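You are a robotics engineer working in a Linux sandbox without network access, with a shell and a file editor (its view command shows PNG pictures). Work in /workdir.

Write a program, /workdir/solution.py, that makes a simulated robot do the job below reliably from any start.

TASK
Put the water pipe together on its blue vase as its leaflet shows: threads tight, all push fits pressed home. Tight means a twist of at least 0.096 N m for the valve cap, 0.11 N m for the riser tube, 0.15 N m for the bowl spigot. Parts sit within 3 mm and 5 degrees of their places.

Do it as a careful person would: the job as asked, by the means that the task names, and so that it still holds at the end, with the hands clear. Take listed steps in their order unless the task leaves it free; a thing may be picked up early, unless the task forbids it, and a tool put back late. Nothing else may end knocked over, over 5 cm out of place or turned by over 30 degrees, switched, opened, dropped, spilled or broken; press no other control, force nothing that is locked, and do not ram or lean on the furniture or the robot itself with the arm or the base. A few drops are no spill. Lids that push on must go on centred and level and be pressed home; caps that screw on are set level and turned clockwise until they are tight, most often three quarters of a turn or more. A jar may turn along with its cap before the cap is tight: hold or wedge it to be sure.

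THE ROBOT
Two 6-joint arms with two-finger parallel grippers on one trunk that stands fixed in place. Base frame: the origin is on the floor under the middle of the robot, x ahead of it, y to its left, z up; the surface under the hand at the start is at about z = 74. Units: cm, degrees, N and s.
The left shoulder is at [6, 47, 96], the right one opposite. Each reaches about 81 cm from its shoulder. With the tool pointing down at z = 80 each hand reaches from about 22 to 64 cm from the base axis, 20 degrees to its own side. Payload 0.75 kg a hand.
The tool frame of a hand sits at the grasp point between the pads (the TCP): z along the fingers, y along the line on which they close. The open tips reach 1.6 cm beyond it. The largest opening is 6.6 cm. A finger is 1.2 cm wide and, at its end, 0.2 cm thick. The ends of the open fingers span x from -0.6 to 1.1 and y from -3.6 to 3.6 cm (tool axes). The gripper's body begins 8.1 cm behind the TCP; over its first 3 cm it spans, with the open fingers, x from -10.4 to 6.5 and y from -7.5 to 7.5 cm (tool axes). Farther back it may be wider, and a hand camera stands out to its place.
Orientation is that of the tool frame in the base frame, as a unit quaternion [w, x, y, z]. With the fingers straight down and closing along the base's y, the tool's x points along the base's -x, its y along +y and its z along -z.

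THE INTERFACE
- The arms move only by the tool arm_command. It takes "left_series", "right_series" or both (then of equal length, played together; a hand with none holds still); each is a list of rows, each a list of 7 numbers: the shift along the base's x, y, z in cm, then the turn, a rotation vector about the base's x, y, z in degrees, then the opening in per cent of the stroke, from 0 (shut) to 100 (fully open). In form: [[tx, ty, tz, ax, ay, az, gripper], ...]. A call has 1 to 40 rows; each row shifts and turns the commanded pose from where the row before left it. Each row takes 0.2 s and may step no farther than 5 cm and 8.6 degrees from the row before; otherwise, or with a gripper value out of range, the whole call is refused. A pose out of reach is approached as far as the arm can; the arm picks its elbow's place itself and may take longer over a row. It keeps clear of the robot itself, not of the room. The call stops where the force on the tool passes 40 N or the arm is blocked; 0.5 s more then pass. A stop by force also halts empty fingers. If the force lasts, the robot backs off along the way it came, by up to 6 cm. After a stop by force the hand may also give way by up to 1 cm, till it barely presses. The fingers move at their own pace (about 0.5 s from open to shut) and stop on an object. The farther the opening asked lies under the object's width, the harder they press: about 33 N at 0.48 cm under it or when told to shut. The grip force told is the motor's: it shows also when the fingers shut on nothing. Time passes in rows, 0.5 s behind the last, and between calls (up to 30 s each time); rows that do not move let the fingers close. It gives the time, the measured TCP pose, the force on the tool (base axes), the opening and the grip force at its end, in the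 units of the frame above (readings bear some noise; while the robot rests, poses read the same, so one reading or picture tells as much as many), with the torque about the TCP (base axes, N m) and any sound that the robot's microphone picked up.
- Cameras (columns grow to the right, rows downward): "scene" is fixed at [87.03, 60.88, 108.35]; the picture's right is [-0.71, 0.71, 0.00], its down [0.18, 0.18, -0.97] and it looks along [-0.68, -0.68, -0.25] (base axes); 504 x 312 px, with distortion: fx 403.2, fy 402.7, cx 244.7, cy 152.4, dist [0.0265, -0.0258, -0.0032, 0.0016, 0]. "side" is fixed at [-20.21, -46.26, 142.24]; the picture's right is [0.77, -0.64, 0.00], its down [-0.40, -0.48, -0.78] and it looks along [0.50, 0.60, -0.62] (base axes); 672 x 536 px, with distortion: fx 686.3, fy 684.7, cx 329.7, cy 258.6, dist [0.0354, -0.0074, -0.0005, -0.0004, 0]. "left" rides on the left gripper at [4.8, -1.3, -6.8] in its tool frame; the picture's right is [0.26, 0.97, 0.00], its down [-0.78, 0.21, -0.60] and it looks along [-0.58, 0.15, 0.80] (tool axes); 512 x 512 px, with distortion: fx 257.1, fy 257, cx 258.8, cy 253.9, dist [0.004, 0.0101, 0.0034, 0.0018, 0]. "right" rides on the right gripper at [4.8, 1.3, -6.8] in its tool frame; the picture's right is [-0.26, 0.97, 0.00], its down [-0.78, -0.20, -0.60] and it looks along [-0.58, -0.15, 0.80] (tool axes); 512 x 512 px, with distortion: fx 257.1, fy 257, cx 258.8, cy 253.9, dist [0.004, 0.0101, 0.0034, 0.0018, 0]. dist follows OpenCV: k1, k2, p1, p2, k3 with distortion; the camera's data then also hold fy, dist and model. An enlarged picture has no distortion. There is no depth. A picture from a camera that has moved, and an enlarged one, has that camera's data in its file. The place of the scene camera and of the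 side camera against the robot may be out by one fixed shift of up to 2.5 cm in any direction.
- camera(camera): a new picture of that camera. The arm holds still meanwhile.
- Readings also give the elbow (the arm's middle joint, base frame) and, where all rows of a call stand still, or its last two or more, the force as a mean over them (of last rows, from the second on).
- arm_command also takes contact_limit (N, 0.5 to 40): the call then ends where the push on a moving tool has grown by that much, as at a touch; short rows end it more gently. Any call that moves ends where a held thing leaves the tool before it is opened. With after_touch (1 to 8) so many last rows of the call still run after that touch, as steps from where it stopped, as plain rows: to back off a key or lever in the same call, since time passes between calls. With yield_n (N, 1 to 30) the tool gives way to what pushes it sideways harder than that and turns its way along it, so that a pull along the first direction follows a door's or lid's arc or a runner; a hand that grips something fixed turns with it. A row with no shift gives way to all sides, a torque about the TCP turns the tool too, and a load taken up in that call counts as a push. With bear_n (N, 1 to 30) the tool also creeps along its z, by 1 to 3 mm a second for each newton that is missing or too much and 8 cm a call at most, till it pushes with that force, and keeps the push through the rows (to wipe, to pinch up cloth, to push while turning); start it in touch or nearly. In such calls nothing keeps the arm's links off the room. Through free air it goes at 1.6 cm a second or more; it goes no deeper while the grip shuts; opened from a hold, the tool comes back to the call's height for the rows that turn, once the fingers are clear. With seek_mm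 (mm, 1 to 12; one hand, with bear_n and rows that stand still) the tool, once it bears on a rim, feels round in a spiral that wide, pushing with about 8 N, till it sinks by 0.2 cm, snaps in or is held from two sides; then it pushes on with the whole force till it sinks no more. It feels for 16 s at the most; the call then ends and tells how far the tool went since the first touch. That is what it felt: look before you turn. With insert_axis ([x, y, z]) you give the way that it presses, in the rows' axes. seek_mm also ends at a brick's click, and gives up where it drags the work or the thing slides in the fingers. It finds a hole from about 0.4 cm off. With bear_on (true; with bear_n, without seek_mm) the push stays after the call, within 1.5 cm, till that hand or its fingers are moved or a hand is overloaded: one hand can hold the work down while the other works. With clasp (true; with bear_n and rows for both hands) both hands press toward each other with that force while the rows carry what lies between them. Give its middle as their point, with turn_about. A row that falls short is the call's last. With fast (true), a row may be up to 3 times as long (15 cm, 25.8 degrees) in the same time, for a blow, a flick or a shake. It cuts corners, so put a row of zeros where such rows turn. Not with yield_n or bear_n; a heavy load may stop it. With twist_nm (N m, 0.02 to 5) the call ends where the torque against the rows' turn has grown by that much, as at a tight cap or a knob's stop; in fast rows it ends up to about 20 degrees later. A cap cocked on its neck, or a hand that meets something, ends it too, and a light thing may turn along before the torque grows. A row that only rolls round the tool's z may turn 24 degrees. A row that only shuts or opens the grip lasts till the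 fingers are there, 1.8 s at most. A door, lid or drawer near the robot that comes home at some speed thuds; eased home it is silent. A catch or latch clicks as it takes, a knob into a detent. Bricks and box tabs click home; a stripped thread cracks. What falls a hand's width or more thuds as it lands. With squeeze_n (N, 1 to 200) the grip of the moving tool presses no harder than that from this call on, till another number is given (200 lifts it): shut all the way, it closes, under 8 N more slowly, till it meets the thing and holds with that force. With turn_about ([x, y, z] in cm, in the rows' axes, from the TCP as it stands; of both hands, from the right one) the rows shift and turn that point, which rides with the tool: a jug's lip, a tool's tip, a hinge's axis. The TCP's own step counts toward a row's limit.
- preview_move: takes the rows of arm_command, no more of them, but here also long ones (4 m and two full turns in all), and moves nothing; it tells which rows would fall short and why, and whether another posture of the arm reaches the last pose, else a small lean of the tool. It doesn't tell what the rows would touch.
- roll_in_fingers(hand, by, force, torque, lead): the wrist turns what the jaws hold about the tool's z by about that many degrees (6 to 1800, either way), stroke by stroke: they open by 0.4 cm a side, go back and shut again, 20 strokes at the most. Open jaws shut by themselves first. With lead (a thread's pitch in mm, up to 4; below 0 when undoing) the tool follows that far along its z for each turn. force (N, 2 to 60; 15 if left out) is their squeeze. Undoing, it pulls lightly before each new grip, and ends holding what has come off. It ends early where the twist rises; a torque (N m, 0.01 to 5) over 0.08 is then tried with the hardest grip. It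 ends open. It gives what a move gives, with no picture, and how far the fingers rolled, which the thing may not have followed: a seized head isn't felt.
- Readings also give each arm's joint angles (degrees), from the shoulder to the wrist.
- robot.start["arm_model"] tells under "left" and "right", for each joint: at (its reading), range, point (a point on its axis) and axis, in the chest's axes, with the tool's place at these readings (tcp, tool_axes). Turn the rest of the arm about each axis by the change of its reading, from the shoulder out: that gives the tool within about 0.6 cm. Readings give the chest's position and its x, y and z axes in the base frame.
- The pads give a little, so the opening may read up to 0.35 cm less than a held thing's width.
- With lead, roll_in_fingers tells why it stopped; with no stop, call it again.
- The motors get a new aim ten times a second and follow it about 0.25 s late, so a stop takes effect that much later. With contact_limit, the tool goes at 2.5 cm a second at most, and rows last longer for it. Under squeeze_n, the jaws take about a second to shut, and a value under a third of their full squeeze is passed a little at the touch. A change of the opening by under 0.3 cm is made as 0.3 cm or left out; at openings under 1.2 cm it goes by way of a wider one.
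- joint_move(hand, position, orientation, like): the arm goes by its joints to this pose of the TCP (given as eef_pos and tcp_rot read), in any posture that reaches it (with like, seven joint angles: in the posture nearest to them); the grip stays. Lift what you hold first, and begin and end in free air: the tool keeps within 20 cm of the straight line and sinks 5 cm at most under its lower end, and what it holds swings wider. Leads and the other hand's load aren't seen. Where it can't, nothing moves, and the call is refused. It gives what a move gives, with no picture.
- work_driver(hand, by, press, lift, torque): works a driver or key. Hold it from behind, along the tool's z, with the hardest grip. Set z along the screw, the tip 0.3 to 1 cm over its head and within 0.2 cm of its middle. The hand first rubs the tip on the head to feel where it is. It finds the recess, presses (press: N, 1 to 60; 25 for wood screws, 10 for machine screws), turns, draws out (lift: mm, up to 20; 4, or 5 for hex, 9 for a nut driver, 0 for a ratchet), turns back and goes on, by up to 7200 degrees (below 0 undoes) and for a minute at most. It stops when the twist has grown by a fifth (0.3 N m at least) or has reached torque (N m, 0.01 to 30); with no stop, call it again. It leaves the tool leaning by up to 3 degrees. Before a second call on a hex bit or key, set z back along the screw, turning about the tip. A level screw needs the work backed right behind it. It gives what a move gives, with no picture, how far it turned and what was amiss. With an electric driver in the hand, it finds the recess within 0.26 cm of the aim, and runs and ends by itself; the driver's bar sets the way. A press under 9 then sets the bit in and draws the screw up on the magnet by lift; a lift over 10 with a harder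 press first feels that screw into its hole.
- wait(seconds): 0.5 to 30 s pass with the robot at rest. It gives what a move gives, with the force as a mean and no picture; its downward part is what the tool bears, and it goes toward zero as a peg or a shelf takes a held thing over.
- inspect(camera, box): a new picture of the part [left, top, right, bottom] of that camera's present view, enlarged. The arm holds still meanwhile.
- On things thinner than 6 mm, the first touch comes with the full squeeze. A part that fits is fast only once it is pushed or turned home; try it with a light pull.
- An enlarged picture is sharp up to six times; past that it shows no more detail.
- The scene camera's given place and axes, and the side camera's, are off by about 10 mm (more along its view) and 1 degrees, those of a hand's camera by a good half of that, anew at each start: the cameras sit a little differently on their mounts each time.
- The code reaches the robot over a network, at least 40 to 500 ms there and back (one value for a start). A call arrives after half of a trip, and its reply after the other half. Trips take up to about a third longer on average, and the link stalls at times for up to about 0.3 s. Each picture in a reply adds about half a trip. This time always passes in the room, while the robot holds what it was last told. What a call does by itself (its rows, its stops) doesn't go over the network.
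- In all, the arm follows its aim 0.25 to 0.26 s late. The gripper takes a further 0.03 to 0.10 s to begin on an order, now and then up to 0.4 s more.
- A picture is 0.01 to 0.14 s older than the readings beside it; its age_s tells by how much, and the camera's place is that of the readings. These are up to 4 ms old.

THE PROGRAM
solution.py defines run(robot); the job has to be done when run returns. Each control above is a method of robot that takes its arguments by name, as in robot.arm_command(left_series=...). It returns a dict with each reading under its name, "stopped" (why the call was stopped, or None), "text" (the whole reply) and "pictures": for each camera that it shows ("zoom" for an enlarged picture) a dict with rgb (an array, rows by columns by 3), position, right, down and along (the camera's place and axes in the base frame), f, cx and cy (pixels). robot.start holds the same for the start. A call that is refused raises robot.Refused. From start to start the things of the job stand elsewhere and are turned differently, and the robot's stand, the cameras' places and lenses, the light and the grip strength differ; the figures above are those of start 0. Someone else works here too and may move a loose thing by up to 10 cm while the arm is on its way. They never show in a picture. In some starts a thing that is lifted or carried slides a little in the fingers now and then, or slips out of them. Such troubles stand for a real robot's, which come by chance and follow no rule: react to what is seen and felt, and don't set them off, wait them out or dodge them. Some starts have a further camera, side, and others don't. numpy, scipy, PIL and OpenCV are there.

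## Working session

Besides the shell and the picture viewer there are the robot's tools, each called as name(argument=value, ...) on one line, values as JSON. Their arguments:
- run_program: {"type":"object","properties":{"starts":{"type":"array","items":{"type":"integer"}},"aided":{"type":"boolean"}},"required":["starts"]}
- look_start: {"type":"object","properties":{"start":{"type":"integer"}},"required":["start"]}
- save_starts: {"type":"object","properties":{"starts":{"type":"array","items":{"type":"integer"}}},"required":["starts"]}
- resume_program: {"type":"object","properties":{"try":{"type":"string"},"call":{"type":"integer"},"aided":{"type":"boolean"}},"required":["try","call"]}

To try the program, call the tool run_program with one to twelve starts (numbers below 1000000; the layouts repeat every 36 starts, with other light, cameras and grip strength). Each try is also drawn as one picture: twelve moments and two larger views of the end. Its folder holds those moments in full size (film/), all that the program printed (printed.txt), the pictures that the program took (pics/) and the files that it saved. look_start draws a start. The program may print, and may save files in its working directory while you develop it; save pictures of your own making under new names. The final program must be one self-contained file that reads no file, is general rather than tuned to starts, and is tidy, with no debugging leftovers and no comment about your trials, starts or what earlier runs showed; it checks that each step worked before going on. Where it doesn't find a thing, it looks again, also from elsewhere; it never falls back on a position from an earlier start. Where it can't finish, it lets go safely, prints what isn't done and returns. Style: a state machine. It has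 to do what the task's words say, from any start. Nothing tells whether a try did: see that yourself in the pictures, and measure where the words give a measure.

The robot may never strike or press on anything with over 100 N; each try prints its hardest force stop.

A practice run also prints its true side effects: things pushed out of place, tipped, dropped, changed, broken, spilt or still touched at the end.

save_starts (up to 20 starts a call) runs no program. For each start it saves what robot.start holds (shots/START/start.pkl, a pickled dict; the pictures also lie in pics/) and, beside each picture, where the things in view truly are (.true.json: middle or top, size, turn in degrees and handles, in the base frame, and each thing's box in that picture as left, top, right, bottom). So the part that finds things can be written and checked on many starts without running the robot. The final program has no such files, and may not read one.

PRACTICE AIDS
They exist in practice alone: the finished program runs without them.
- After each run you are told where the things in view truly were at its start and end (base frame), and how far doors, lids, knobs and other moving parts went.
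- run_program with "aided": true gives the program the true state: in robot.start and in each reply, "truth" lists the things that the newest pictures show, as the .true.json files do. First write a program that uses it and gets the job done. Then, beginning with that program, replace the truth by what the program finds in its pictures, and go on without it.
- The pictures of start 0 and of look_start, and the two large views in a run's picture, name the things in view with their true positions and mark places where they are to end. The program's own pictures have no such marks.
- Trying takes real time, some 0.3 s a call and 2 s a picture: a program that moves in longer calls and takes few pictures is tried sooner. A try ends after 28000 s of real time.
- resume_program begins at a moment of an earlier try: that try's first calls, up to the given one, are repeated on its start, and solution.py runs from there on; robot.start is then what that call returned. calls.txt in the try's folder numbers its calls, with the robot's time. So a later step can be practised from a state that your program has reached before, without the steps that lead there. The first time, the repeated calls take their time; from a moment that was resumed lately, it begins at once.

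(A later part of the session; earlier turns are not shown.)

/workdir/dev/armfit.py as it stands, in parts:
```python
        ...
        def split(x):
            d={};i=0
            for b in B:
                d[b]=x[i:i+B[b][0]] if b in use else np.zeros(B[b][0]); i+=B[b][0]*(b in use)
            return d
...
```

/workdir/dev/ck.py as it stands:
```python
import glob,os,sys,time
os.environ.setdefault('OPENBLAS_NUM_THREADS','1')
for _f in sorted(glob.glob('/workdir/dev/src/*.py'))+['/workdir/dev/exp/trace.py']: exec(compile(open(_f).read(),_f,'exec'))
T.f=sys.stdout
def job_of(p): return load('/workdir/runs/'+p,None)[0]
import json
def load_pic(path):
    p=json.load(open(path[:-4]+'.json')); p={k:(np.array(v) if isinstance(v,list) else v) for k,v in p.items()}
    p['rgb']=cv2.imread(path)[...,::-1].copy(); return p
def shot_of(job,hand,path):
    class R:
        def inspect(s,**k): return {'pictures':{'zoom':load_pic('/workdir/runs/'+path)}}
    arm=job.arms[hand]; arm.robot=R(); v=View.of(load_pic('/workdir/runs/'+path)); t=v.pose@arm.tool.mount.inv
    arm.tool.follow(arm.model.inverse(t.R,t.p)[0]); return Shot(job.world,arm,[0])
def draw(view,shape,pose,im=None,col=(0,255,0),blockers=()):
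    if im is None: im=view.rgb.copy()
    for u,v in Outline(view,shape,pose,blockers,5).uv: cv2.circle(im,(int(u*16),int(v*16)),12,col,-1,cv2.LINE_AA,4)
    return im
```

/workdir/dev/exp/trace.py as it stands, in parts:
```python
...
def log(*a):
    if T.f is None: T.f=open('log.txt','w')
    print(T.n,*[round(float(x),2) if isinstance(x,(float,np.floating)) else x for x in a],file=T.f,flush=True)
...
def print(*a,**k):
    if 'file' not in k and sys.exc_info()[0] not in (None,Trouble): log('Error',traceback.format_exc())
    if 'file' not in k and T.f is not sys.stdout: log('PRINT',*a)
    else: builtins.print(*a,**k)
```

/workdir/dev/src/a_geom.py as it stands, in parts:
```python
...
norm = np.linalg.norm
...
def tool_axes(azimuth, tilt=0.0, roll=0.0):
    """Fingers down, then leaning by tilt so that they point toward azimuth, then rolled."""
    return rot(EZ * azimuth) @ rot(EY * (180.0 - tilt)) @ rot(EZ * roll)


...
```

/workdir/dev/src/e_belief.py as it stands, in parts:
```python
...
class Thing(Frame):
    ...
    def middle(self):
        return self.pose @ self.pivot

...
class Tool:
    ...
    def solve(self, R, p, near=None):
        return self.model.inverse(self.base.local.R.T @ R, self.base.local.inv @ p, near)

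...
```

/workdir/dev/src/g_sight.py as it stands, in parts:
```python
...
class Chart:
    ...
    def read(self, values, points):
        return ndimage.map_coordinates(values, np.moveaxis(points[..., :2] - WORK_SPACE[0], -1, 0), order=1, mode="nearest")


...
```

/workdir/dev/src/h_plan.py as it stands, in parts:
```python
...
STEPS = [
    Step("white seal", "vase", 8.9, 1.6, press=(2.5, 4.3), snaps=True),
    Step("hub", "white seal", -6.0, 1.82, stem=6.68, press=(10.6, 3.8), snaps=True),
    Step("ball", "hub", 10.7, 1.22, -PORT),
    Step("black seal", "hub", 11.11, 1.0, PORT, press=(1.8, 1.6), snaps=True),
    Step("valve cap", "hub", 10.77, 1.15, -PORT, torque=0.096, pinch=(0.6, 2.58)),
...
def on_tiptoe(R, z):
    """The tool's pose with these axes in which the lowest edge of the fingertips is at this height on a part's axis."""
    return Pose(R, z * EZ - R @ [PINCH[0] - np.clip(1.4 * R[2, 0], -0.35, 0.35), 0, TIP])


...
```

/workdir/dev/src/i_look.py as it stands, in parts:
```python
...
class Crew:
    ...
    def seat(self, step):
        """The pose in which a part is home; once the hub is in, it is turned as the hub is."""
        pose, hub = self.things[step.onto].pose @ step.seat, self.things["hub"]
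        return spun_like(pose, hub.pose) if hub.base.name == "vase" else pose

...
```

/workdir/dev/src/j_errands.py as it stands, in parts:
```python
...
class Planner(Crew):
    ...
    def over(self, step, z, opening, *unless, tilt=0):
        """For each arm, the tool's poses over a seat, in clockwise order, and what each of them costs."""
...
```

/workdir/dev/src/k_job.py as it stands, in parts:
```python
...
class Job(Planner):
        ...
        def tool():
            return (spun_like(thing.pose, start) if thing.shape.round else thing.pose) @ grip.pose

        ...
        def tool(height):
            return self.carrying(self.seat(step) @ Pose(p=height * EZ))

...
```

```bash
cd /workdir/dev; cat > q_tmp.py <<'E'
from ck import *
for d in sorted(glob.glob('/workdir/runs/043_start*')):
    L=open(d+'/log.txt').read().split('\n'); n=[l for l in L if 'STATE press head' in l][0].split()[0]
    j=job_of(d[14:]+f'/ck_{int(n):04d}_press.pkl'); st=STEPS[12]; out=[]
    for top,op in ((5.2,4.75),(3.7,0.0)):
        out.append([round(float(min(c.min() for a,w,c in j.over(st,top,op,tilt=t))),1) for t in (0,4,8,12,-4,-12)])
    a=min(j.arms,key=lambda a:norm(a.model.shoulder-j.things['vase'].middle)); t=j.seat(st)@on_tiptoe(tool_axes(0,0),3.7+5); q,room=a.tool.solve(t.R,t.p)
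    print(d[23:],j.things['vase'].middle[:2],out,q.round(0),round(float(room),1))
print(a.model.limits.T)
E
python3 q_tmp.py; W=170 ./rg 043_start131 1300 1345 | grep -v "  pipe" | cut -c1-150 | tail -32
```

```text
117 [ 45.95 -18.8 ] [[6.2, 3.4, 2.2, 1.6, 3.9, 2.4], [4.1, 2.6, 1.8, 1.4, 3.1, 2.1]] [ 35.  32.  40.  -0. 108. -89.] 17.7
119 [34.99 -8.72] [[3.8, 2.5, 1.8, 1.4, 3.0, 2.1], [2.9, 2.0, 1.5, 1.3, 2.5, 1.9]] [ 53.  28.  47.   0. 106. -51.] 20.4
124 [ 39.17 -11.93] [[4.2, 2.6, 1.8, 1.4, 3.1, 2.1], [3.1, 2.1, 1.6, 1.3, 2.6, 1.9]] [ 47.  29.  45.  -0. 106. -62.] 20.1
127 [ 39.19 -12.66] [[6.2, 3.4, 2.2, 1.6, 3.9, 2.4], [4.1, 2.6, 1.8, 1.4, 3.1, 2.1]] [ 43.  32.  40.   0. 108. -74.] 17.6
131 [35.38 -8.41] [[2.5, 1.8, 1.4, 1.2, 2.3, 1.8], [2.0, 1.6, 1.3, 1.1, 2.0, 1.7]] [ 56.  23.  55.  -0. 102. -51.] 24.0
133 [ 45.69 -16.67] [[inf, 9.7, 3.6, 2.2, 7.6, 3.1], [14.8, 5.1, 2.7, 1.8, 5.1, 2.6]] [ 36.  44.  20.   0. 117. -83.] -1.4
134 [38.23 -9.98] [[3.0, 2.1, 1.6, 1.3, 2.6, 1.9], [2.4, 1.8, 1.4, 1.2, 2.2, 1.8]] [ 52.  25.  51.   0. 103. -63.] 22.6
136 [38.51  8.93] [[10.9, 4.7, 2.6, 1.8, 4.8, 2.6], [5.8, 3.2, 2.1, 1.5, 3.7, 2.3]] [ 50.  36.  33.  -0. 111. -73.] 12.1
138 [34.82 -6.91] [[3.1, 2.2, 1.6, 1.3, 2.7, 1.9], [2.5, 1.8, 1.4, 1.2, 2.3, 1.8]] [ 58.  26.  50.  -0. 104. -48.] 22.3
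139 [38.93 -9.99] [[5.1, 3.0, 2.0, 1.5, 3.5, 2.2], [3.6, 2.4, 1.7, 1.4, 2.9, 2.0]] [ 49.  31.  42.   0. 107. -56.] 18.7
141 [ 40.59 -12.27] [[5.3, 3.1, 2.0, 1.5, 3.6, 2.3], [3.7, 2.4, 1.7, 1.4, 2.9, 2.0]] [ 46.  31.  42.  -0. 107. -75.] 18.8
142 [ 41.93 -13.7 ] [[9.0, 4.3, 2.5, 1.7, 4.5, 2.5], [5.2, 3.0, 2.0, 1.5, 3.5, 2.2]] [ 41.  34.  35.   0. 110. -79.] 14.2
[[-175. -104.    2. -175. -105. -175.]
 [ 175.   70.  178.  175.  126.  175.]]
1321 l hub ok 0.54 0.5 2 [35.36 -8.44 82.92] t0.4 loc [-0.04 0. -6.04] TRUE [33.9 -10.1 83.0] t0
1322 l 7 [34.51 -6.44 90.38] F [-2.8 4. 2.1] w 3.76 0.0 miss [-0.7 -0. 0.3]
1323 l 5 [34.95 -7.77 89.89] F [-3.1 5.5 2.2] w 3.76 0.0 miss [0.4 0.9 0.2]
1324 l 3 [35.05 -7.93 89.72] F [-2.8 4.8 4.2] w 3.76 0.1 miss [1.5 -0.9 3.4]
1325 l 5 [34.94 -8.06 89.68] F [-2. 1.2 6.1] w 3.76 0.0 
1326 l 6 [35.06 -8.02 89.65] F [0. -0.7 11.3] w 3.76 0.0 
1327 l 6 [35.15 -8.01 89.65] F [1. -1.2 17.5] w 3.76 0.0 {'heard': 'snap'}
1328 l 5 [35.06 -8.08 89.64] F [-1.3 0.9 22.5] w 3.76 0.0 
1329 l 5 [35.07 -8.09 89.63] F [-1.7 1.1 27.6] w 3.76 0.2 
1330 l 5 [35.07 -8.1 89.62] F [-1.6 3.5 31.] w 3.76 0.0 
1331 l 4 [35.11 -8.1 89.61] F [-3.2 3.3 34.1] w 3.76 0.0 
1332 l 22 [35.23 -8.14 89.74] F [-1.1 1.7 0.8] w 3.76 0.2 
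1333 l 10 [34.04 -4.52 91.68] F [2.8 -5.6 -5.3] w 3.76 0.1 miss [1. -3.6 2.4]
1333 STATE confirm head 2577s cpu 525 297M
1333 STATE press head 2577s cpu 525 297M
1333 STATE confirm head 2577s cpu 525 297M
1333 STATE press head 2577s cpu 525 297M
1334 l 16 [34.22 -4.5 91.] F [-1.5 2.2 2.8] w 3.76 0.1 
1335 Z ball 87.3/88.2/89.2 colla 89.2/90.5/91.8 bead 91.8/93.3/94.8 dish 94.8/95.6/96.4 white 82.9/84.2/85.4 hub 76.9/83.0/89.0 valve 87.6/88.6/89.6 b
1335 pipe whi81 col68 bea52 bla61 hub56 dis71 hos52 [35.36 -8.43] 107 [33.9 -10.1 83.0] 104.0 t0
1335 l head ok 0.82 0.35 1 [35.43 -7.94 100.15] t12.4 loc [-0.05 -0.05 1.18] TRUE [34.0 -9.6 100.1] t12
1336 Z ball 87.3/88.2/89.2 colla 89.2/90.5/91.8 bead 91.8/93.3/94.8 dish 94.8/95.6/96.4 white 82.9/84.2/85.4 hub 76.9/83.0/89.0 valve 87.6/88.6/89.6 b
1336 l hub ok 0.57 0.55 4 [35.36 -8.42 82.92] t0.5 loc [-0.04 -0. -6.04] TRUE [33.9 -10.1 83.0] t0
1337 l 7 [34.3 -6.26 90.06] F [-3.6 5.5 2.1] w 3.76 0.1 miss [-2.6 1.6 -2.7]
1338 l 5 [34.44 -6.49 90.37] F [-4.1 4.8 2.5] w 3.76 0.1 miss [-1.2 -0.7 0.3]
1339 l 4 [34.71 -6.42 90.45] F [-2.5 3.9 1.8] w 3.76 0.0 miss [1.6 -0. 0.8]
1340 l 5 [34.74 -6.42 90.44] F [1.5 -1.6 2.3] w 3.76 0.1 miss [2.1 0. 0.8]
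1341 l 4 [34.53 -6.5 90.38] F [2.5 -1.7 0.] w 3.76 0.1 miss [-0.2 -0.5 0.2]
1342 l 6 [34.78 -7.71 89.74] F [-2.4 5.8 3.2] w 3.76 0.0 miss [-1.6 1. -1.5]
1343 l 4 [34.83 -7.91 89.83] F [-3.4 5.8 2.] w 3.76 0.1 miss [-0.9 -0.8 -0.7]
1344 l 4 [35.06 -7.85 89.7] F [-1. 1.4 2.3] w 3.76 0.0 miss [1.4 -0.3 3.2]
1345 l 4 [35.12 -7.84 89.69] F [1.3 -1.1 7.5] w 3.76 0.0 
```

```bash
cd /workdir/dev; wc -l src/*; cat src/k_job.py
```

```text
   202 src/a_geom.py
   165 src/b_shapes.py
   108 src/c_parts.py
   263 src/d_vision.py
   161 src/e_belief.py
   154 src/f_arm.py
   353 src/g_sight.py
   381 src/h_plan.py
   244 src/i_look.py
   233 src/j_errands.py
   548 src/k_job.py
  2812 total


# ---------------------------------------------------------------- the job, as a state machine

class Job(Planner):
    """Each state is a method that does one piece of work, checks it and returns the next state.

    survey -> arrange -> choose, which starts one of these chains; each of them leads back to choose:
        make_site -> take -> carry -> set_down       moves the vase, or a part that is in the way
        tug, swivel                                  drag a part into reach, turn the pipe
        take -> carry -> (offer -> take -> carry) -> fit    sets a part on its seat, if need be from hand to hand
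        fasten -> (press | steady -> screw) -> confirm      makes it fast and looks that it is home
    When all parts are on, choose leads to finish. Any trouble leads to recover, and too much of it to give_up.
    """

    TRIES, STATES = 9, 150

    def __init__(self, robot):
        super().__init__(robot)
        self.mishaps = (Trouble, robot.Refused, ArithmeticError, IndexError, ValueError)
        self.tries, self.carries, self.pressed, self.pops = 0, 0, [], 0
        self.errand, self.replan, self.arrive, self.checks = None, None, None, collections.Counter()
        self.worker, self.target, self.arc, self.ready, self.states = self.arms[0], None, None, False, 0

    def run(self):
        state = self.survey
        while state:
            state = self.attempt(state)

    def attempt(self, state):
        """Runs a state; each of the leaflet's steps may take only so many tries and so many states."""
        self.states += 1
        try:
            return self.give_up if self.states == self.STATES else state()
        except self.mishaps as trouble:
            print(f"In '{state.__name__}': {trouble}.")
            self.tries += 1
            return self.recover if self.tries < self.TRIES else self.give_up

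    # ------------------------------------------------------------ finding and planning

    def survey(self):
        for arm in self.arms:
            self.calibrate(arm)
        self.search(list(SHAPES), 24)
        self.face_leaflet()
        self.world.relax()
        for thing in sorted(self.world.known(), key=lambda thing: -thing.trust):
            self.world.settle(thing, 3.0)
        self.floor = TABLE
        self.chart.fence(np.vstack([cloud(thing.name, thing.pose) for thing in self.loose() + [self.things["vase"]]]))
        return self.arrange

    def arrange(self):
        """Settles where the pipe is to stand."""
        self.site, self.ready = self.things["vase"].pose.p, False
        if self.awkwardness(self.site) > 5 or self.bumped() or not self.sited():
            self.site = self.best_site()
        return self.choose

    def choose(self):
        if not self.todo:
            return self.finish
        step, vase = self.todo[0], self.things["vase"]
        thing = self.things[step.name]
        for part in self.loose():
            part.trust *= sunk(part.name, part.pose) < 1.2
        seen_once = [self.things[each.name] for each in self.todo if self.things[each.name].sightings]
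        for needed in (vase, *(arm.held for arm in self.arms if arm.held), *seen_once, thing):
            if needed.trust <= SURE:
                self.find_again(needed)
        if any(arm.held for arm in self.arms):
            return self.carry
        if self.hub_bare() and abs(self.skew()) > (60 if thing.parent else 18) and self.tries < 4:
            return self.swivel
        if self.entered(step):
            return self.fasten
        if not self.ready:
            return self.make_site
        if not self.sited() and step is STEPS[0]:
            return self.arrange
        self.site = vase.pose.p
        return self.begin(functools.partial(self.fitting, step), self.fit, thing)

    def make_site(self):
        """Clears the pipe's site and its surroundings, part by part, and then brings the vase there."""
        if self.bumped():
            return self.arrange
        for thing in self.loose():
            plan = functools.partial(self.clearing, thing)
            self.checks[thing.name] += 1
            if self.on_site(thing) or self.checks[thing.name] < 4 and self.hemmed(thing) and (plan() or not self.picks(thing)):
                return self.begin(plan, self.set_down, thing)
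            self.checks[thing.name] = 4
        if not self.sited():
            return self.begin(self.siting, self.set_down, self.things["vase"])
        self.ready, self.tries = True, self.tries // 2
        return self.choose

    def siting(self):
        vase = self.things["vase"]
        if self.bumped():
            return None
        return self.errand_to(vase, self.picks(vase), [Pose(p=self.site) @ spin for spin in SPINS], 7.0)

    def begin(self, plan, arrive, thing):
        """Starts the planned errand or, if there is none, one that eases the way for it."""
        self.errand, self.replan, self.arrive = plan(), plan, arrive
        if self.errand:
            return self.take
        self.tries += 1
        if self.tries < self.TRIES:
            self.errand = self.easing(thing)
            if self.errand:
                eased = self.errand.thing
                self.replan, self.arrive = functools.partial(self.clearing, eased, thing.middle, eased.middle), self.set_down
                return self.take
            self.errand = self.tugging(thing)
            if self.errand:
                return self.tug
        thing.trust = SURE
        raise Trouble(f"no way was found to bring the {thing.name} to its place")

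    # ------------------------------------------------------------ taking and carrying

    def grasp(self, arm, thing, grip, start):
        """Closes a hand on a thing, steering by its own camera; gives where the thing then lies in the fingers."""
        def tool():
            return (spun_like(thing.pose, start) if thing.shape.round else thing.pose) @ grip.pose

        arm.opening, planned = grip.opening, tool()
        self.approach(arm, backed(planned, 5), planned.shifted(3 * EZ), planned)
        for back in (2.2, 0.6):
            thing.base.loosen(variances([0.1, 0.1, 0.03], 1.0 if thing.base is thing else 0.3))
            self.make_sure(arm, thing, insist=back > 1)
            if norm(tool().p - planned.p) > 1.2 or norm(rotvec(tool().R @ planned.R.T)) > 30:
                raise Trouble(f"the {thing.name} is not where it was")
            arm.reach(backed(tool(), back), 0.2 + back / 10)
        arm.reach(tool(), 0.13)
        if grip.low:
            arm.glide(arm.tool.pose.shifted(-0.35 * EZ), 0.3, free=False)
        arm.set_fingers(grip.closing)
        for rise in (0.15, 0.25, 0.35):
            if thing.name == "ball" and arm.width > grip.width - 0.06:  # The fingers have met its post, which is wider.
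                arm.set_fingers(grip.opening)
                arm.reach(tool().shifted(rise * EZ), 0.05)
                arm.set_fingers(grip.closing)
        if not grip.holds(arm.width):
            thing.base.jostle()
            raise Trouble(f"the fingers closed to {arm.width} cm at the {thing.name}")
        return grip.pose.inv.shifted((arm.tool.pose.inv @ (tool() @ PINCH) - PINCH) * [1, 0, 1])

    def take(self):
        arm, thing = self.errand.arm, self.errand.thing
        lie = self.grasp(arm, thing, self.errand.grip, self.errand.start)
        thing.put(arm.tool.pose @ lie, variances(0.05, 1.0), arm.tool)
        thing.jostle()
        arm.held, self.carries = thing, 0
        if arm.other.held:
            self.let_go(arm.other)
        elif arm.glide(lifted(arm, thing), 1.5, free=False):
            thing.put(self.errand.start, variances(0.4, 4.0))
            thing.trust, arm.held = SURE, None
            raise Trouble(f"the {thing.name} did not come up")
        arm.claims = arm.other.claims = []
        self.make_sure(arm, thing)
        return self.carry

    def tug(self):
        """Drags a part that cannot be taken where it lies, and looks for it anew."""
        arm, thing = self.errand.arm, self.errand.thing
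        shift = self.errand.goal.p - self.errand.start.p
        self.grasp(arm, thing, self.errand.grip, self.errand.start)
        start, rise = arm.tool.pose, (0.5 if self.errand.grip.closing else 2) * HOVER * EZ
        thing.put(thing.pose.shifted(shift), variances(1.0, 10.0))
        thing.trust, arm.claims = SURE, []
        for pose in (start.shifted(rise), start.shifted(shift + rise), start.shifted(shift)):
            if arm.glide(pose, 0.6, free=False):
                break
        arm.resync()
        self.let_go(arm)
        arm.glide(arm.tool.pose.shifted(3 * EZ), 1.5)
        self.find_again(thing)
        return self.choose

    def carry(self):
        """Plans anew from the way in which the part truly lies in the fingers; one that keeps failing is put down."""
        thing, self.carries = self.errand.thing, self.carries + 1
        self.errand = self.replan() if self.carries < 5 else None
        if not self.errand:
            self.replan, self.arrive = functools.partial(self.clearing, thing), self.set_down
            self.errand, self.tries = self.replan() or self.dumping(self.holder(thing)), self.tries + 1
        if not self.errand:
            return self.give_up
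        return self.offer if self.errand.onward else self.arrive

    def offer(self):
        errand = self.errand
        self.tries += 0.5
        if self.tries >= self.TRIES:
            raise Trouble(f"the {errand.thing.name} went from hand to hand without a useful grip")
        self.approach(errand.arm, *[self.carrying(errand.goal)] * 2)
        errand.thing.jostle()
        self.make_sure(errand.arm, errand.thing, insist=False)
        self.errand = errand.onward
        return self.take

    def carrying(self, pose):
        """The tool's pose that gives the held thing this pose, turned about its axis as planned."""
        errand = self.errand
        return spun_like(pose, errand.goal @ errand.grip.pose @ errand.thing.local) @ errand.thing.local.inv

    def let_go(self, arm):
        arm.held, arm.steadies = None, False
        arm.set_fingers(arm.width + 1.1)
        arm.glide(backed(arm.tool.pose, 4.0), 1.5)
        arm.claims = []

    def set_down(self):
        arm, thing, goal = self.errand.arm, self.errand.thing, self.errand.goal
        self.approach(arm, self.carrying(goal.shifted(5 * EZ)), self.carrying(goal))
        for _ in range(3):
            thing.jostle()
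            self.make_sure(arm, thing, insist=False)
            if angle(thing.pose.axis, goal.axis) < 8:
                break
            arm.glide(self.carrying(goal.shifted(5 * EZ)))
        self.bumps.append(thing.middle)
        arm.reach(self.carrying(goal.shifted(HOVER * EZ)), 0.2, pace=1.5)
        arm.glide(self.carrying(goal.shifted(-1.5 * HOVER * EZ)), 0.3, free=False)
        thing.put(resting(thing.name, thing.pose), variances([0.3, 0.3, 0.1], 2.0))
        self.let_go(arm)
        self.make_sure(arm, thing)
        self.world.settle(thing)
        if thing.name != "vase" or angle(thing.pose.axis, EZ) < 3:
            self.bumps.pop()
        return self.choose

    # ------------------------------------------------------------ fitting and fastening

    def height(self, step):
        """How far a part is above its seat."""
        return (self.seat(step).inv @ self.things[step.name].middle)[2] - SHAPES[step.name].middle[2]

    def entered(self, step):
        """Whether a part is in or on the mouth of its seat."""
        local = self.seat(step).inv @ self.things[step.name].pose
        foot = local @ ((step.mouth - step.entry) * EZ)
        return norm(foot[:2]) < 0.55 and -0.6 < self.height(step) < step.entry - 0.05 and local.axis[2] > 0.9

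    def attach(self, step, height, shift, tilt):
        """Takes a part to sit this high over its seat, give or take a shift (cm) and a tilt (degrees)."""
        thing = self.things[step.name]
        pose = spun_like(self.seat(step) @ Pose(p=height * EZ), thing.pose)
        thing.put(pose, variances([shift, shift, 3 * shift], [tilt, tilt, 30]), self.things[step.onto])
        self.world.pin(thing, pose, 99, [99, 99, 1])

    def fit(self):
        step, arm, thing, vase = self.todo[0], self.errand.arm, self.errand.thing, self.things["vase"]

        def tool(height):
            return self.carrying(self.seat(step) @ Pose(p=height * EZ))

        def inspect(camera):
            low, high = self.seat(step) @ ((step.mouth - 2) * EZ), thing.pose @ (thing.shape.height * EZ)
            pipe, part = self.look_at_pipe(camera, (low + high) / 2, max(norm(high - low) / 2, min(thing.shape.radius, 4)) + 1.5)
            return self.expect_pipe(camera) if pipe is False else part

        def lower(depth):
            """Goes down into the seat's mouth; a part that rests on the rim is edged toward the middle."""
            aside = np.zeros(3)
            for _ in range(7):
                arm.glide(tool(step.entry - depth).shifted(aside), min(0.3 + depth / 4, 0.6), free=False)
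                thing.jostle(0.3)
                vase.jostle(0.1)
                inspect(arm.other)
                if step.name == "ball" or self.height(step) < step.entry - 0.12:
                    return
                aside = np.clip(aside + (self.seat(step) @ foot - thing.pose @ foot) * [1, 1, 0], -0.5, 0.5)
            raise Trouble(f"the {thing.name} did not go in")

        foot = (step.mouth - step.entry) * EZ
        self.approach(arm, tool(step.mouth + 2.5), tool(0))
        thing.jostle()
        vase.jostle(0.5)
        seen = [inspect(arm)]
        for height in (step.mouth + 1.0, step.entry + 0.5):
            self.watch(arm.other, thing, self.things[step.onto], self.seat(step) @ ((step.mouth + 1) * EZ))
            seen += [self.expect_pipe(arm.other), inspect(arm.other)]
            if verdict(seen) is False or len(seen) > 3 and not any(seen):
                thing.trust = SURE
                raise Trouble(f"the {thing.name} was not seen where it should be")
            arm.reach(tool(height), 0.15, thing.local @ foot)
        thing.jostle(0.15)
        inspect(arm)
        inspect(arm.other)
        arm.reach(tool(step.entry + 0.3), 0.07, thing.local @ foot)
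        for depth in (0.17,) if step.name == "ball" else (0.5, step.entry - 0.15):
            lower(depth)
        self.attach(step, self.height(step) if step.snaps or step.torque else 0, 0.06, 1.5)
        self.let_go(arm)
        vase.jostle(0.3)
        inspect(arm.other)
        self.worker = arm
        return self.choose

    def fasten(self):
        step = self.target = self.todo[0]
        return self.press if step.snaps else self.steady if step.torque else self.confirm

    def come_over(self, step, arm, ways, z):
        """Brings the open fingers over a seated part and looks at it; gives the height from which they can leave."""
        thing = self.things[step.name]
        clear = self.height(step) + thing.shape.height - z
        tools = [self.seat(step) @ way for way in ways[::-1]]
        self.approach(arm, backed(tools[-1].shifted(0.5 * EZ), clear + 2.0), *tools)
        thing.base.jostle(0.4)
        if not self.expect_pipe(arm) or thing is not self.newest:
            self.make_sure(arm, thing, insist=False)
        return clear

    def expect_pipe(self, arm):
        """Makes sure that the pipe has not plainly moved; tells whether the newest part was seen on it."""
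        pipe, part = self.look_at_pipe(arm)
        if pipe is False:
            self.things["vase"].trust = SURE
            raise Trouble("the pipe was not seen where it should be")
        return part

    def press(self):
        """Pushes a part home with the fingertips, harder and harder; above the hub only until it snaps."""
        step = self.target
        top, opening = step.press
        self.pressed.append(step)
        most = 72 if step is HUB else 24
        cost, arm, way = min(((costs.min() + abs(tilt) / 4, arm, ways[costs.argmin()]) for tilt in range(-most, most + 1, 12)
                              for arm, ways, costs in self.over(step, top, opening, tilt=tilt)), key=first)
        if cost == np.inf and step not in self.todo:
            return self.confirm
        if cost == np.inf:
            raise Trouble(f"neither hand can get at the {step.name} from above")

        def tool(height):
            return self.seat(step) @ way.shifted(height * EZ)

        arm.opening = max(opening, 3.5)
        clear = self.come_over(step, arm, [way], top)
        arm.opening = opening
        for back in (clear - self.height(step), 0.0):
            arm.reach(backed(tool(self.height(step) + 0.5), back), 0.1 if back else 0.13)
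        arm.glide(tool(self.height(step)), 0.4, free=False)
        snaps = self.world.sounds["snap"]
        for force in (10, 18, 25, 31, 36, 41, 45):
            if arm.lean(tool(arm.tool.pose.p[2] - tool(0).p[2]), force) or arm.force[2] > 31:
                break
            if step in STEPS[2:] and self.world.sounds["snap"] > snaps and self.unsnapped() <= 0:
                break
        arm.lean(arm.tool.pose, 0)
        arm.glide(backed(tool(0.8), clear + 2.5))
        self.worker = arm
        return self.confirm

    def unsnapped(self):
        """How many of the push fits so far were not heard to snap home, or were heard to pop out again."""
        fits = sum(step.snaps for step in STEPS if step not in self.todo[1:])
        return fits - self.world.sounds["snap"] + self.world.sounds["pop"]

    def hub_bare(self):
        """Whether the hub is in and can be got at from above."""
        return HUB not in self.todo and not self.things["riser"].parent

    def swivel(self):
        """Turns the pipe by its hub until the hose port is handy to hold."""
        vase, z, count, arcs = self.things["vase"], 9.6, round(self.skew() / 15), []
        for arm, ways, costs in self.over(HUB, z, Arm.STROKE, *self.pipe()):
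            for i, j in itertools.product(range(len(ways)), repeat=2):
                if abs(ways[i].R[1, 1]) > 0.99 and i != j:
                    run = np.linspace(i, j, abs(j - i) + 1).round().astype(int)
                    arcs.append((costs[run].max() + 3 * abs(j - i - count), arm, [ways[k] for k in run]))
        cost, arm, arc = min(arcs, key=first)
        self.tries += 1
        if cost == np.inf:
            raise Trouble("neither hand has room to turn the pipe")
        arm.spread()
        clear = self.come_over(HUB, arm, arc, z)
        arm.reach(self.seat(HUB) @ arc[0], 0.15)
        arm.set_fingers(0)
        before = arm.tool.pose
        arm.move([arm.tool.solve(pose.R, pose.p, arm.tool.q)[0] for pose in (self.seat(HUB) @ way for way in arc)], 1.0, False)
        vase.local = vase.local.turned(rot(EZ * rotvec(arm.tool.pose.R @ before.R.T)), vase.local.p)
        vase.jostle()
        arm.resync()
        arm.set_fingers(Arm.STROKE)
        arm.glide(arm.tool.pose.shifted((clear + 2.5) * EZ))
        self.expect_pipe(arm)
        return self.choose

    def steady(self):
        """Has one hand hold the hub, which would else turn along with a thread."""
        step, hub = self.todo[0], self.things["hub"]
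        cost, self.arc, hold = self.turning(step)
        if cost == np.inf:
            raise Trouble(f"the hands have no room to turn the {step.name} and to hold the hub")
        self.grasp(hold.arm, hub, hold.grip, hub.pose)
        hold.arm.steadies, self.worker = True, hold.arm.other
        return self.screw

    def screw(self):
        """Turns a part stroke by stroke, until two strokes in a row have ended at more than its torque."""
        step, arm, arc = self.todo[0], self.worker, self.arc
        thing, vase, (z, width), start = self.things[step.name], self.things["vase"], step.pinch, self.seat(step)

        def tool(turn, height):
            return spun_like(self.seat(step), start) @ Pose(rot(-EZ * turn)) @ arc[0].shifted(height * EZ)

        def twist(turn, height, push=0.0):
            pose = tool(turn, height)
            arm.move([arm.tool.solve(pose.R, pose.p, arm.tool.q)[0]], 1.0, False, push)
            return arm.torque[2]

        def stroke(height, stiff):
            turn, twists = 0, [0.0]
            while turn < 15 * len(arc) - 15 and stiff < 9:
                turn += 5 if stiff else 15 - turn % 15
                twists.append(twist(turn, height, 4.0) - idle)
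                stiff = stiff + 1 if twists[-1] > 0.07 else 0
                if min(twists[-2:]) > step.torque + 0.05:
                    return min(twists[-2:])
            return 0.0

        arm.opening, ends = width + AMPLE, [0.0]
        clear = self.come_over(step, arm, arc, z)
        idle = np.mean([twist(turn, clear + 2.5) for turn in range(8, 40, 7)])
        for _ in range(100 // (len(arc) - 1) + 4):
            arm.opening = width + SCANT
            arm.reach(tool(0, self.height(step)), 0.12)
            arm.set_fingers(0)
            if abs(arm.width - width + 0.15) > 0.4:
                raise Trouble(f"the fingers closed to {arm.width} cm at the {step.name}")
            ends.append(stroke(self.height(step), int(ends[-1] > 0)))
            arm.resync()
            arm.set_fingers(width + SCANT)
            thing.loosen(variances([0.03, 0.03, 0.1], 1.0 + angle(thing.local.axis, EZ)))
            vase.loosen_about(thing.middle, variances([0.2, 0.2, 0.01], [0.05, 0.05, 4.0]))
            self.expect_pipe(arm)
            if min(ends[-2:]) > 0:
                print(f"The {step.name} took a twist of {max(ends[-2:]):.2f} N m.")
                arm.glide(arm.tool.pose.shifted((clear + 2) * EZ))
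                self.let_go(arm.other)
                return self.confirm
            if norm(rotvec(self.seat(step).R @ start.R.T)) > 8 + len(arc):
                raise Trouble(f"the pipe turned along with the {step.name}")
            twist(0, self.height(step) + 0.15)
        raise Trouble(f"the {step.name} did not come tight")

    def in_place(self, step, arm):
        """Whether a camera shows a part sitting on its seat; of the ball only the colour can be seen."""
        thing = self.things[step.name]
        if step.name == "ball":
            shot = Shot(self.world, arm, arm.box_round(thing.middle, 2.0))
            return shot.tint(shot.match(thing, thing.shape), thing.name) > 0.3
        thing.loosen(variances([0.05, 0.05, 0.3], 2.0))
        seen = all(map(any, zip(self.look_at_pipe(arm), self.look_at_pipe(arm, thing.middle - EZ, thing.shape.radius + 3))))
        return seen and self.entered(step) and self.height(step) < 0.22 and angle(thing.local.axis, EZ) < 4.5

    def witnesses(self, step):
        """The arms whose cameras may show a part, first as they stand and then from other sides."""
        arm, sights = self.worker.other, []
        yield self.worker if step.name == "ball" else arm
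        self.worker.claims = []
        for camera in (arm, arm, self.worker):
            sights.append(self.watch(camera, self.newest, self.things[step.onto], shunned=sights))
            yield camera

    def suspect(self, step):
        """The part to press next, if any. A push beside the pipe's axis can lever the white seal out, with a pop."""
        heard, self.pops = self.pops, self.world.sounds["pop"]
        levered = self.pops > heard and self.unsnapped() > 0 or any(each in OFF_AXIS for each in self.pressed[-1:])
        if levered and step is not STEPS[0] and len(self.pressed) < 12:
            return HUB
        for each, presses in ((step, 1 + step.snaps), (OFF_AXIS[-1], 1)):
            if self.unsnapped() > 0 and each.press and each not in self.todo[1:] and self.pressed.count(each) < presses:
                return each
        return None

    def confirm(self):
        step = self.todo[0]
        self.target = self.suspect(step)
        if self.target:
            return self.press
        self.things["vase"].jostle(0.4)
        self.world.settle(self.things["vase"])
        if not any(self.in_place(step, arm) for arm in self.witnesses(step)):
            self.newest.trust = SURE
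            raise Trouble(f"the {step.name} was not seen to sit in its place")
        if self.unsnapped() > 0:
            print(f"The {step.name} sits in its place, but one of the push fits was not heard to snap home.")
        self.world.sounds["snap"] += self.unsnapped()
        self.attach(step, 0.0, 0.015, 0.25)
        self.todo.pop(0)
        self.tries, self.states, self.pressed, self.worker.failures, self.worker.other.failures = 0, 0, [], [], []
        return self.choose

    # ------------------------------------------------------------ getting out of trouble, and ending

    def recover(self):
        """Frees empty fingers and backs each hand out to where it began its close work."""
        if self.floor > TABLE:
            return self.survey
        for arm in sorted(self.arms, key=lambda arm: arm.steadies):
            arm.resync()
            claims, arm.claims = arm.claims, []
            if arm.steadies:
                self.let_go(arm)
            elif claims:
                arm.failures.append(arm.tool.at(claims[-1]))
                if not arm.held:
                    arm.set_fingers(arm.width + 0.8)
                here, outside = arm.tool.pose, arm.tool.at(claims[0]).p
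                out = unit(outside - arm.failures[-1].p)
                arm.glide(here.shifted(out * (out @ (outside - here.p))), free=False)
        if self.newest.base.name == "vase":
            self.things["vase"].trust = SURE
        return self.choose

    def give_up(self):
        """Backs the hands out and puts down what they hold."""
        with contextlib.suppress(*self.mishaps):
            self.recover()
        for arm in self.arms * 3:
            with contextlib.suppress(*self.mishaps):
                self.errand = arm.held and self.dumping(arm)
                if self.errand:
                    low = self.carrying(self.errand.goal)
                    self.approach(arm, low.shifted(5 * EZ), low)
                    arm.glide(low, 0.5, free=False)
                    self.let_go(arm)
        return self.finish

    def finish(self):
        for arm in self.arms:
            with contextlib.suppress(*self.mishaps):
                self.park(arm)
        print("Not done: " + ", ".join(step.name for step in self.todo) if self.todo else "The water pipe is put together.")


def run(robot):
    Job(robot).run()
```

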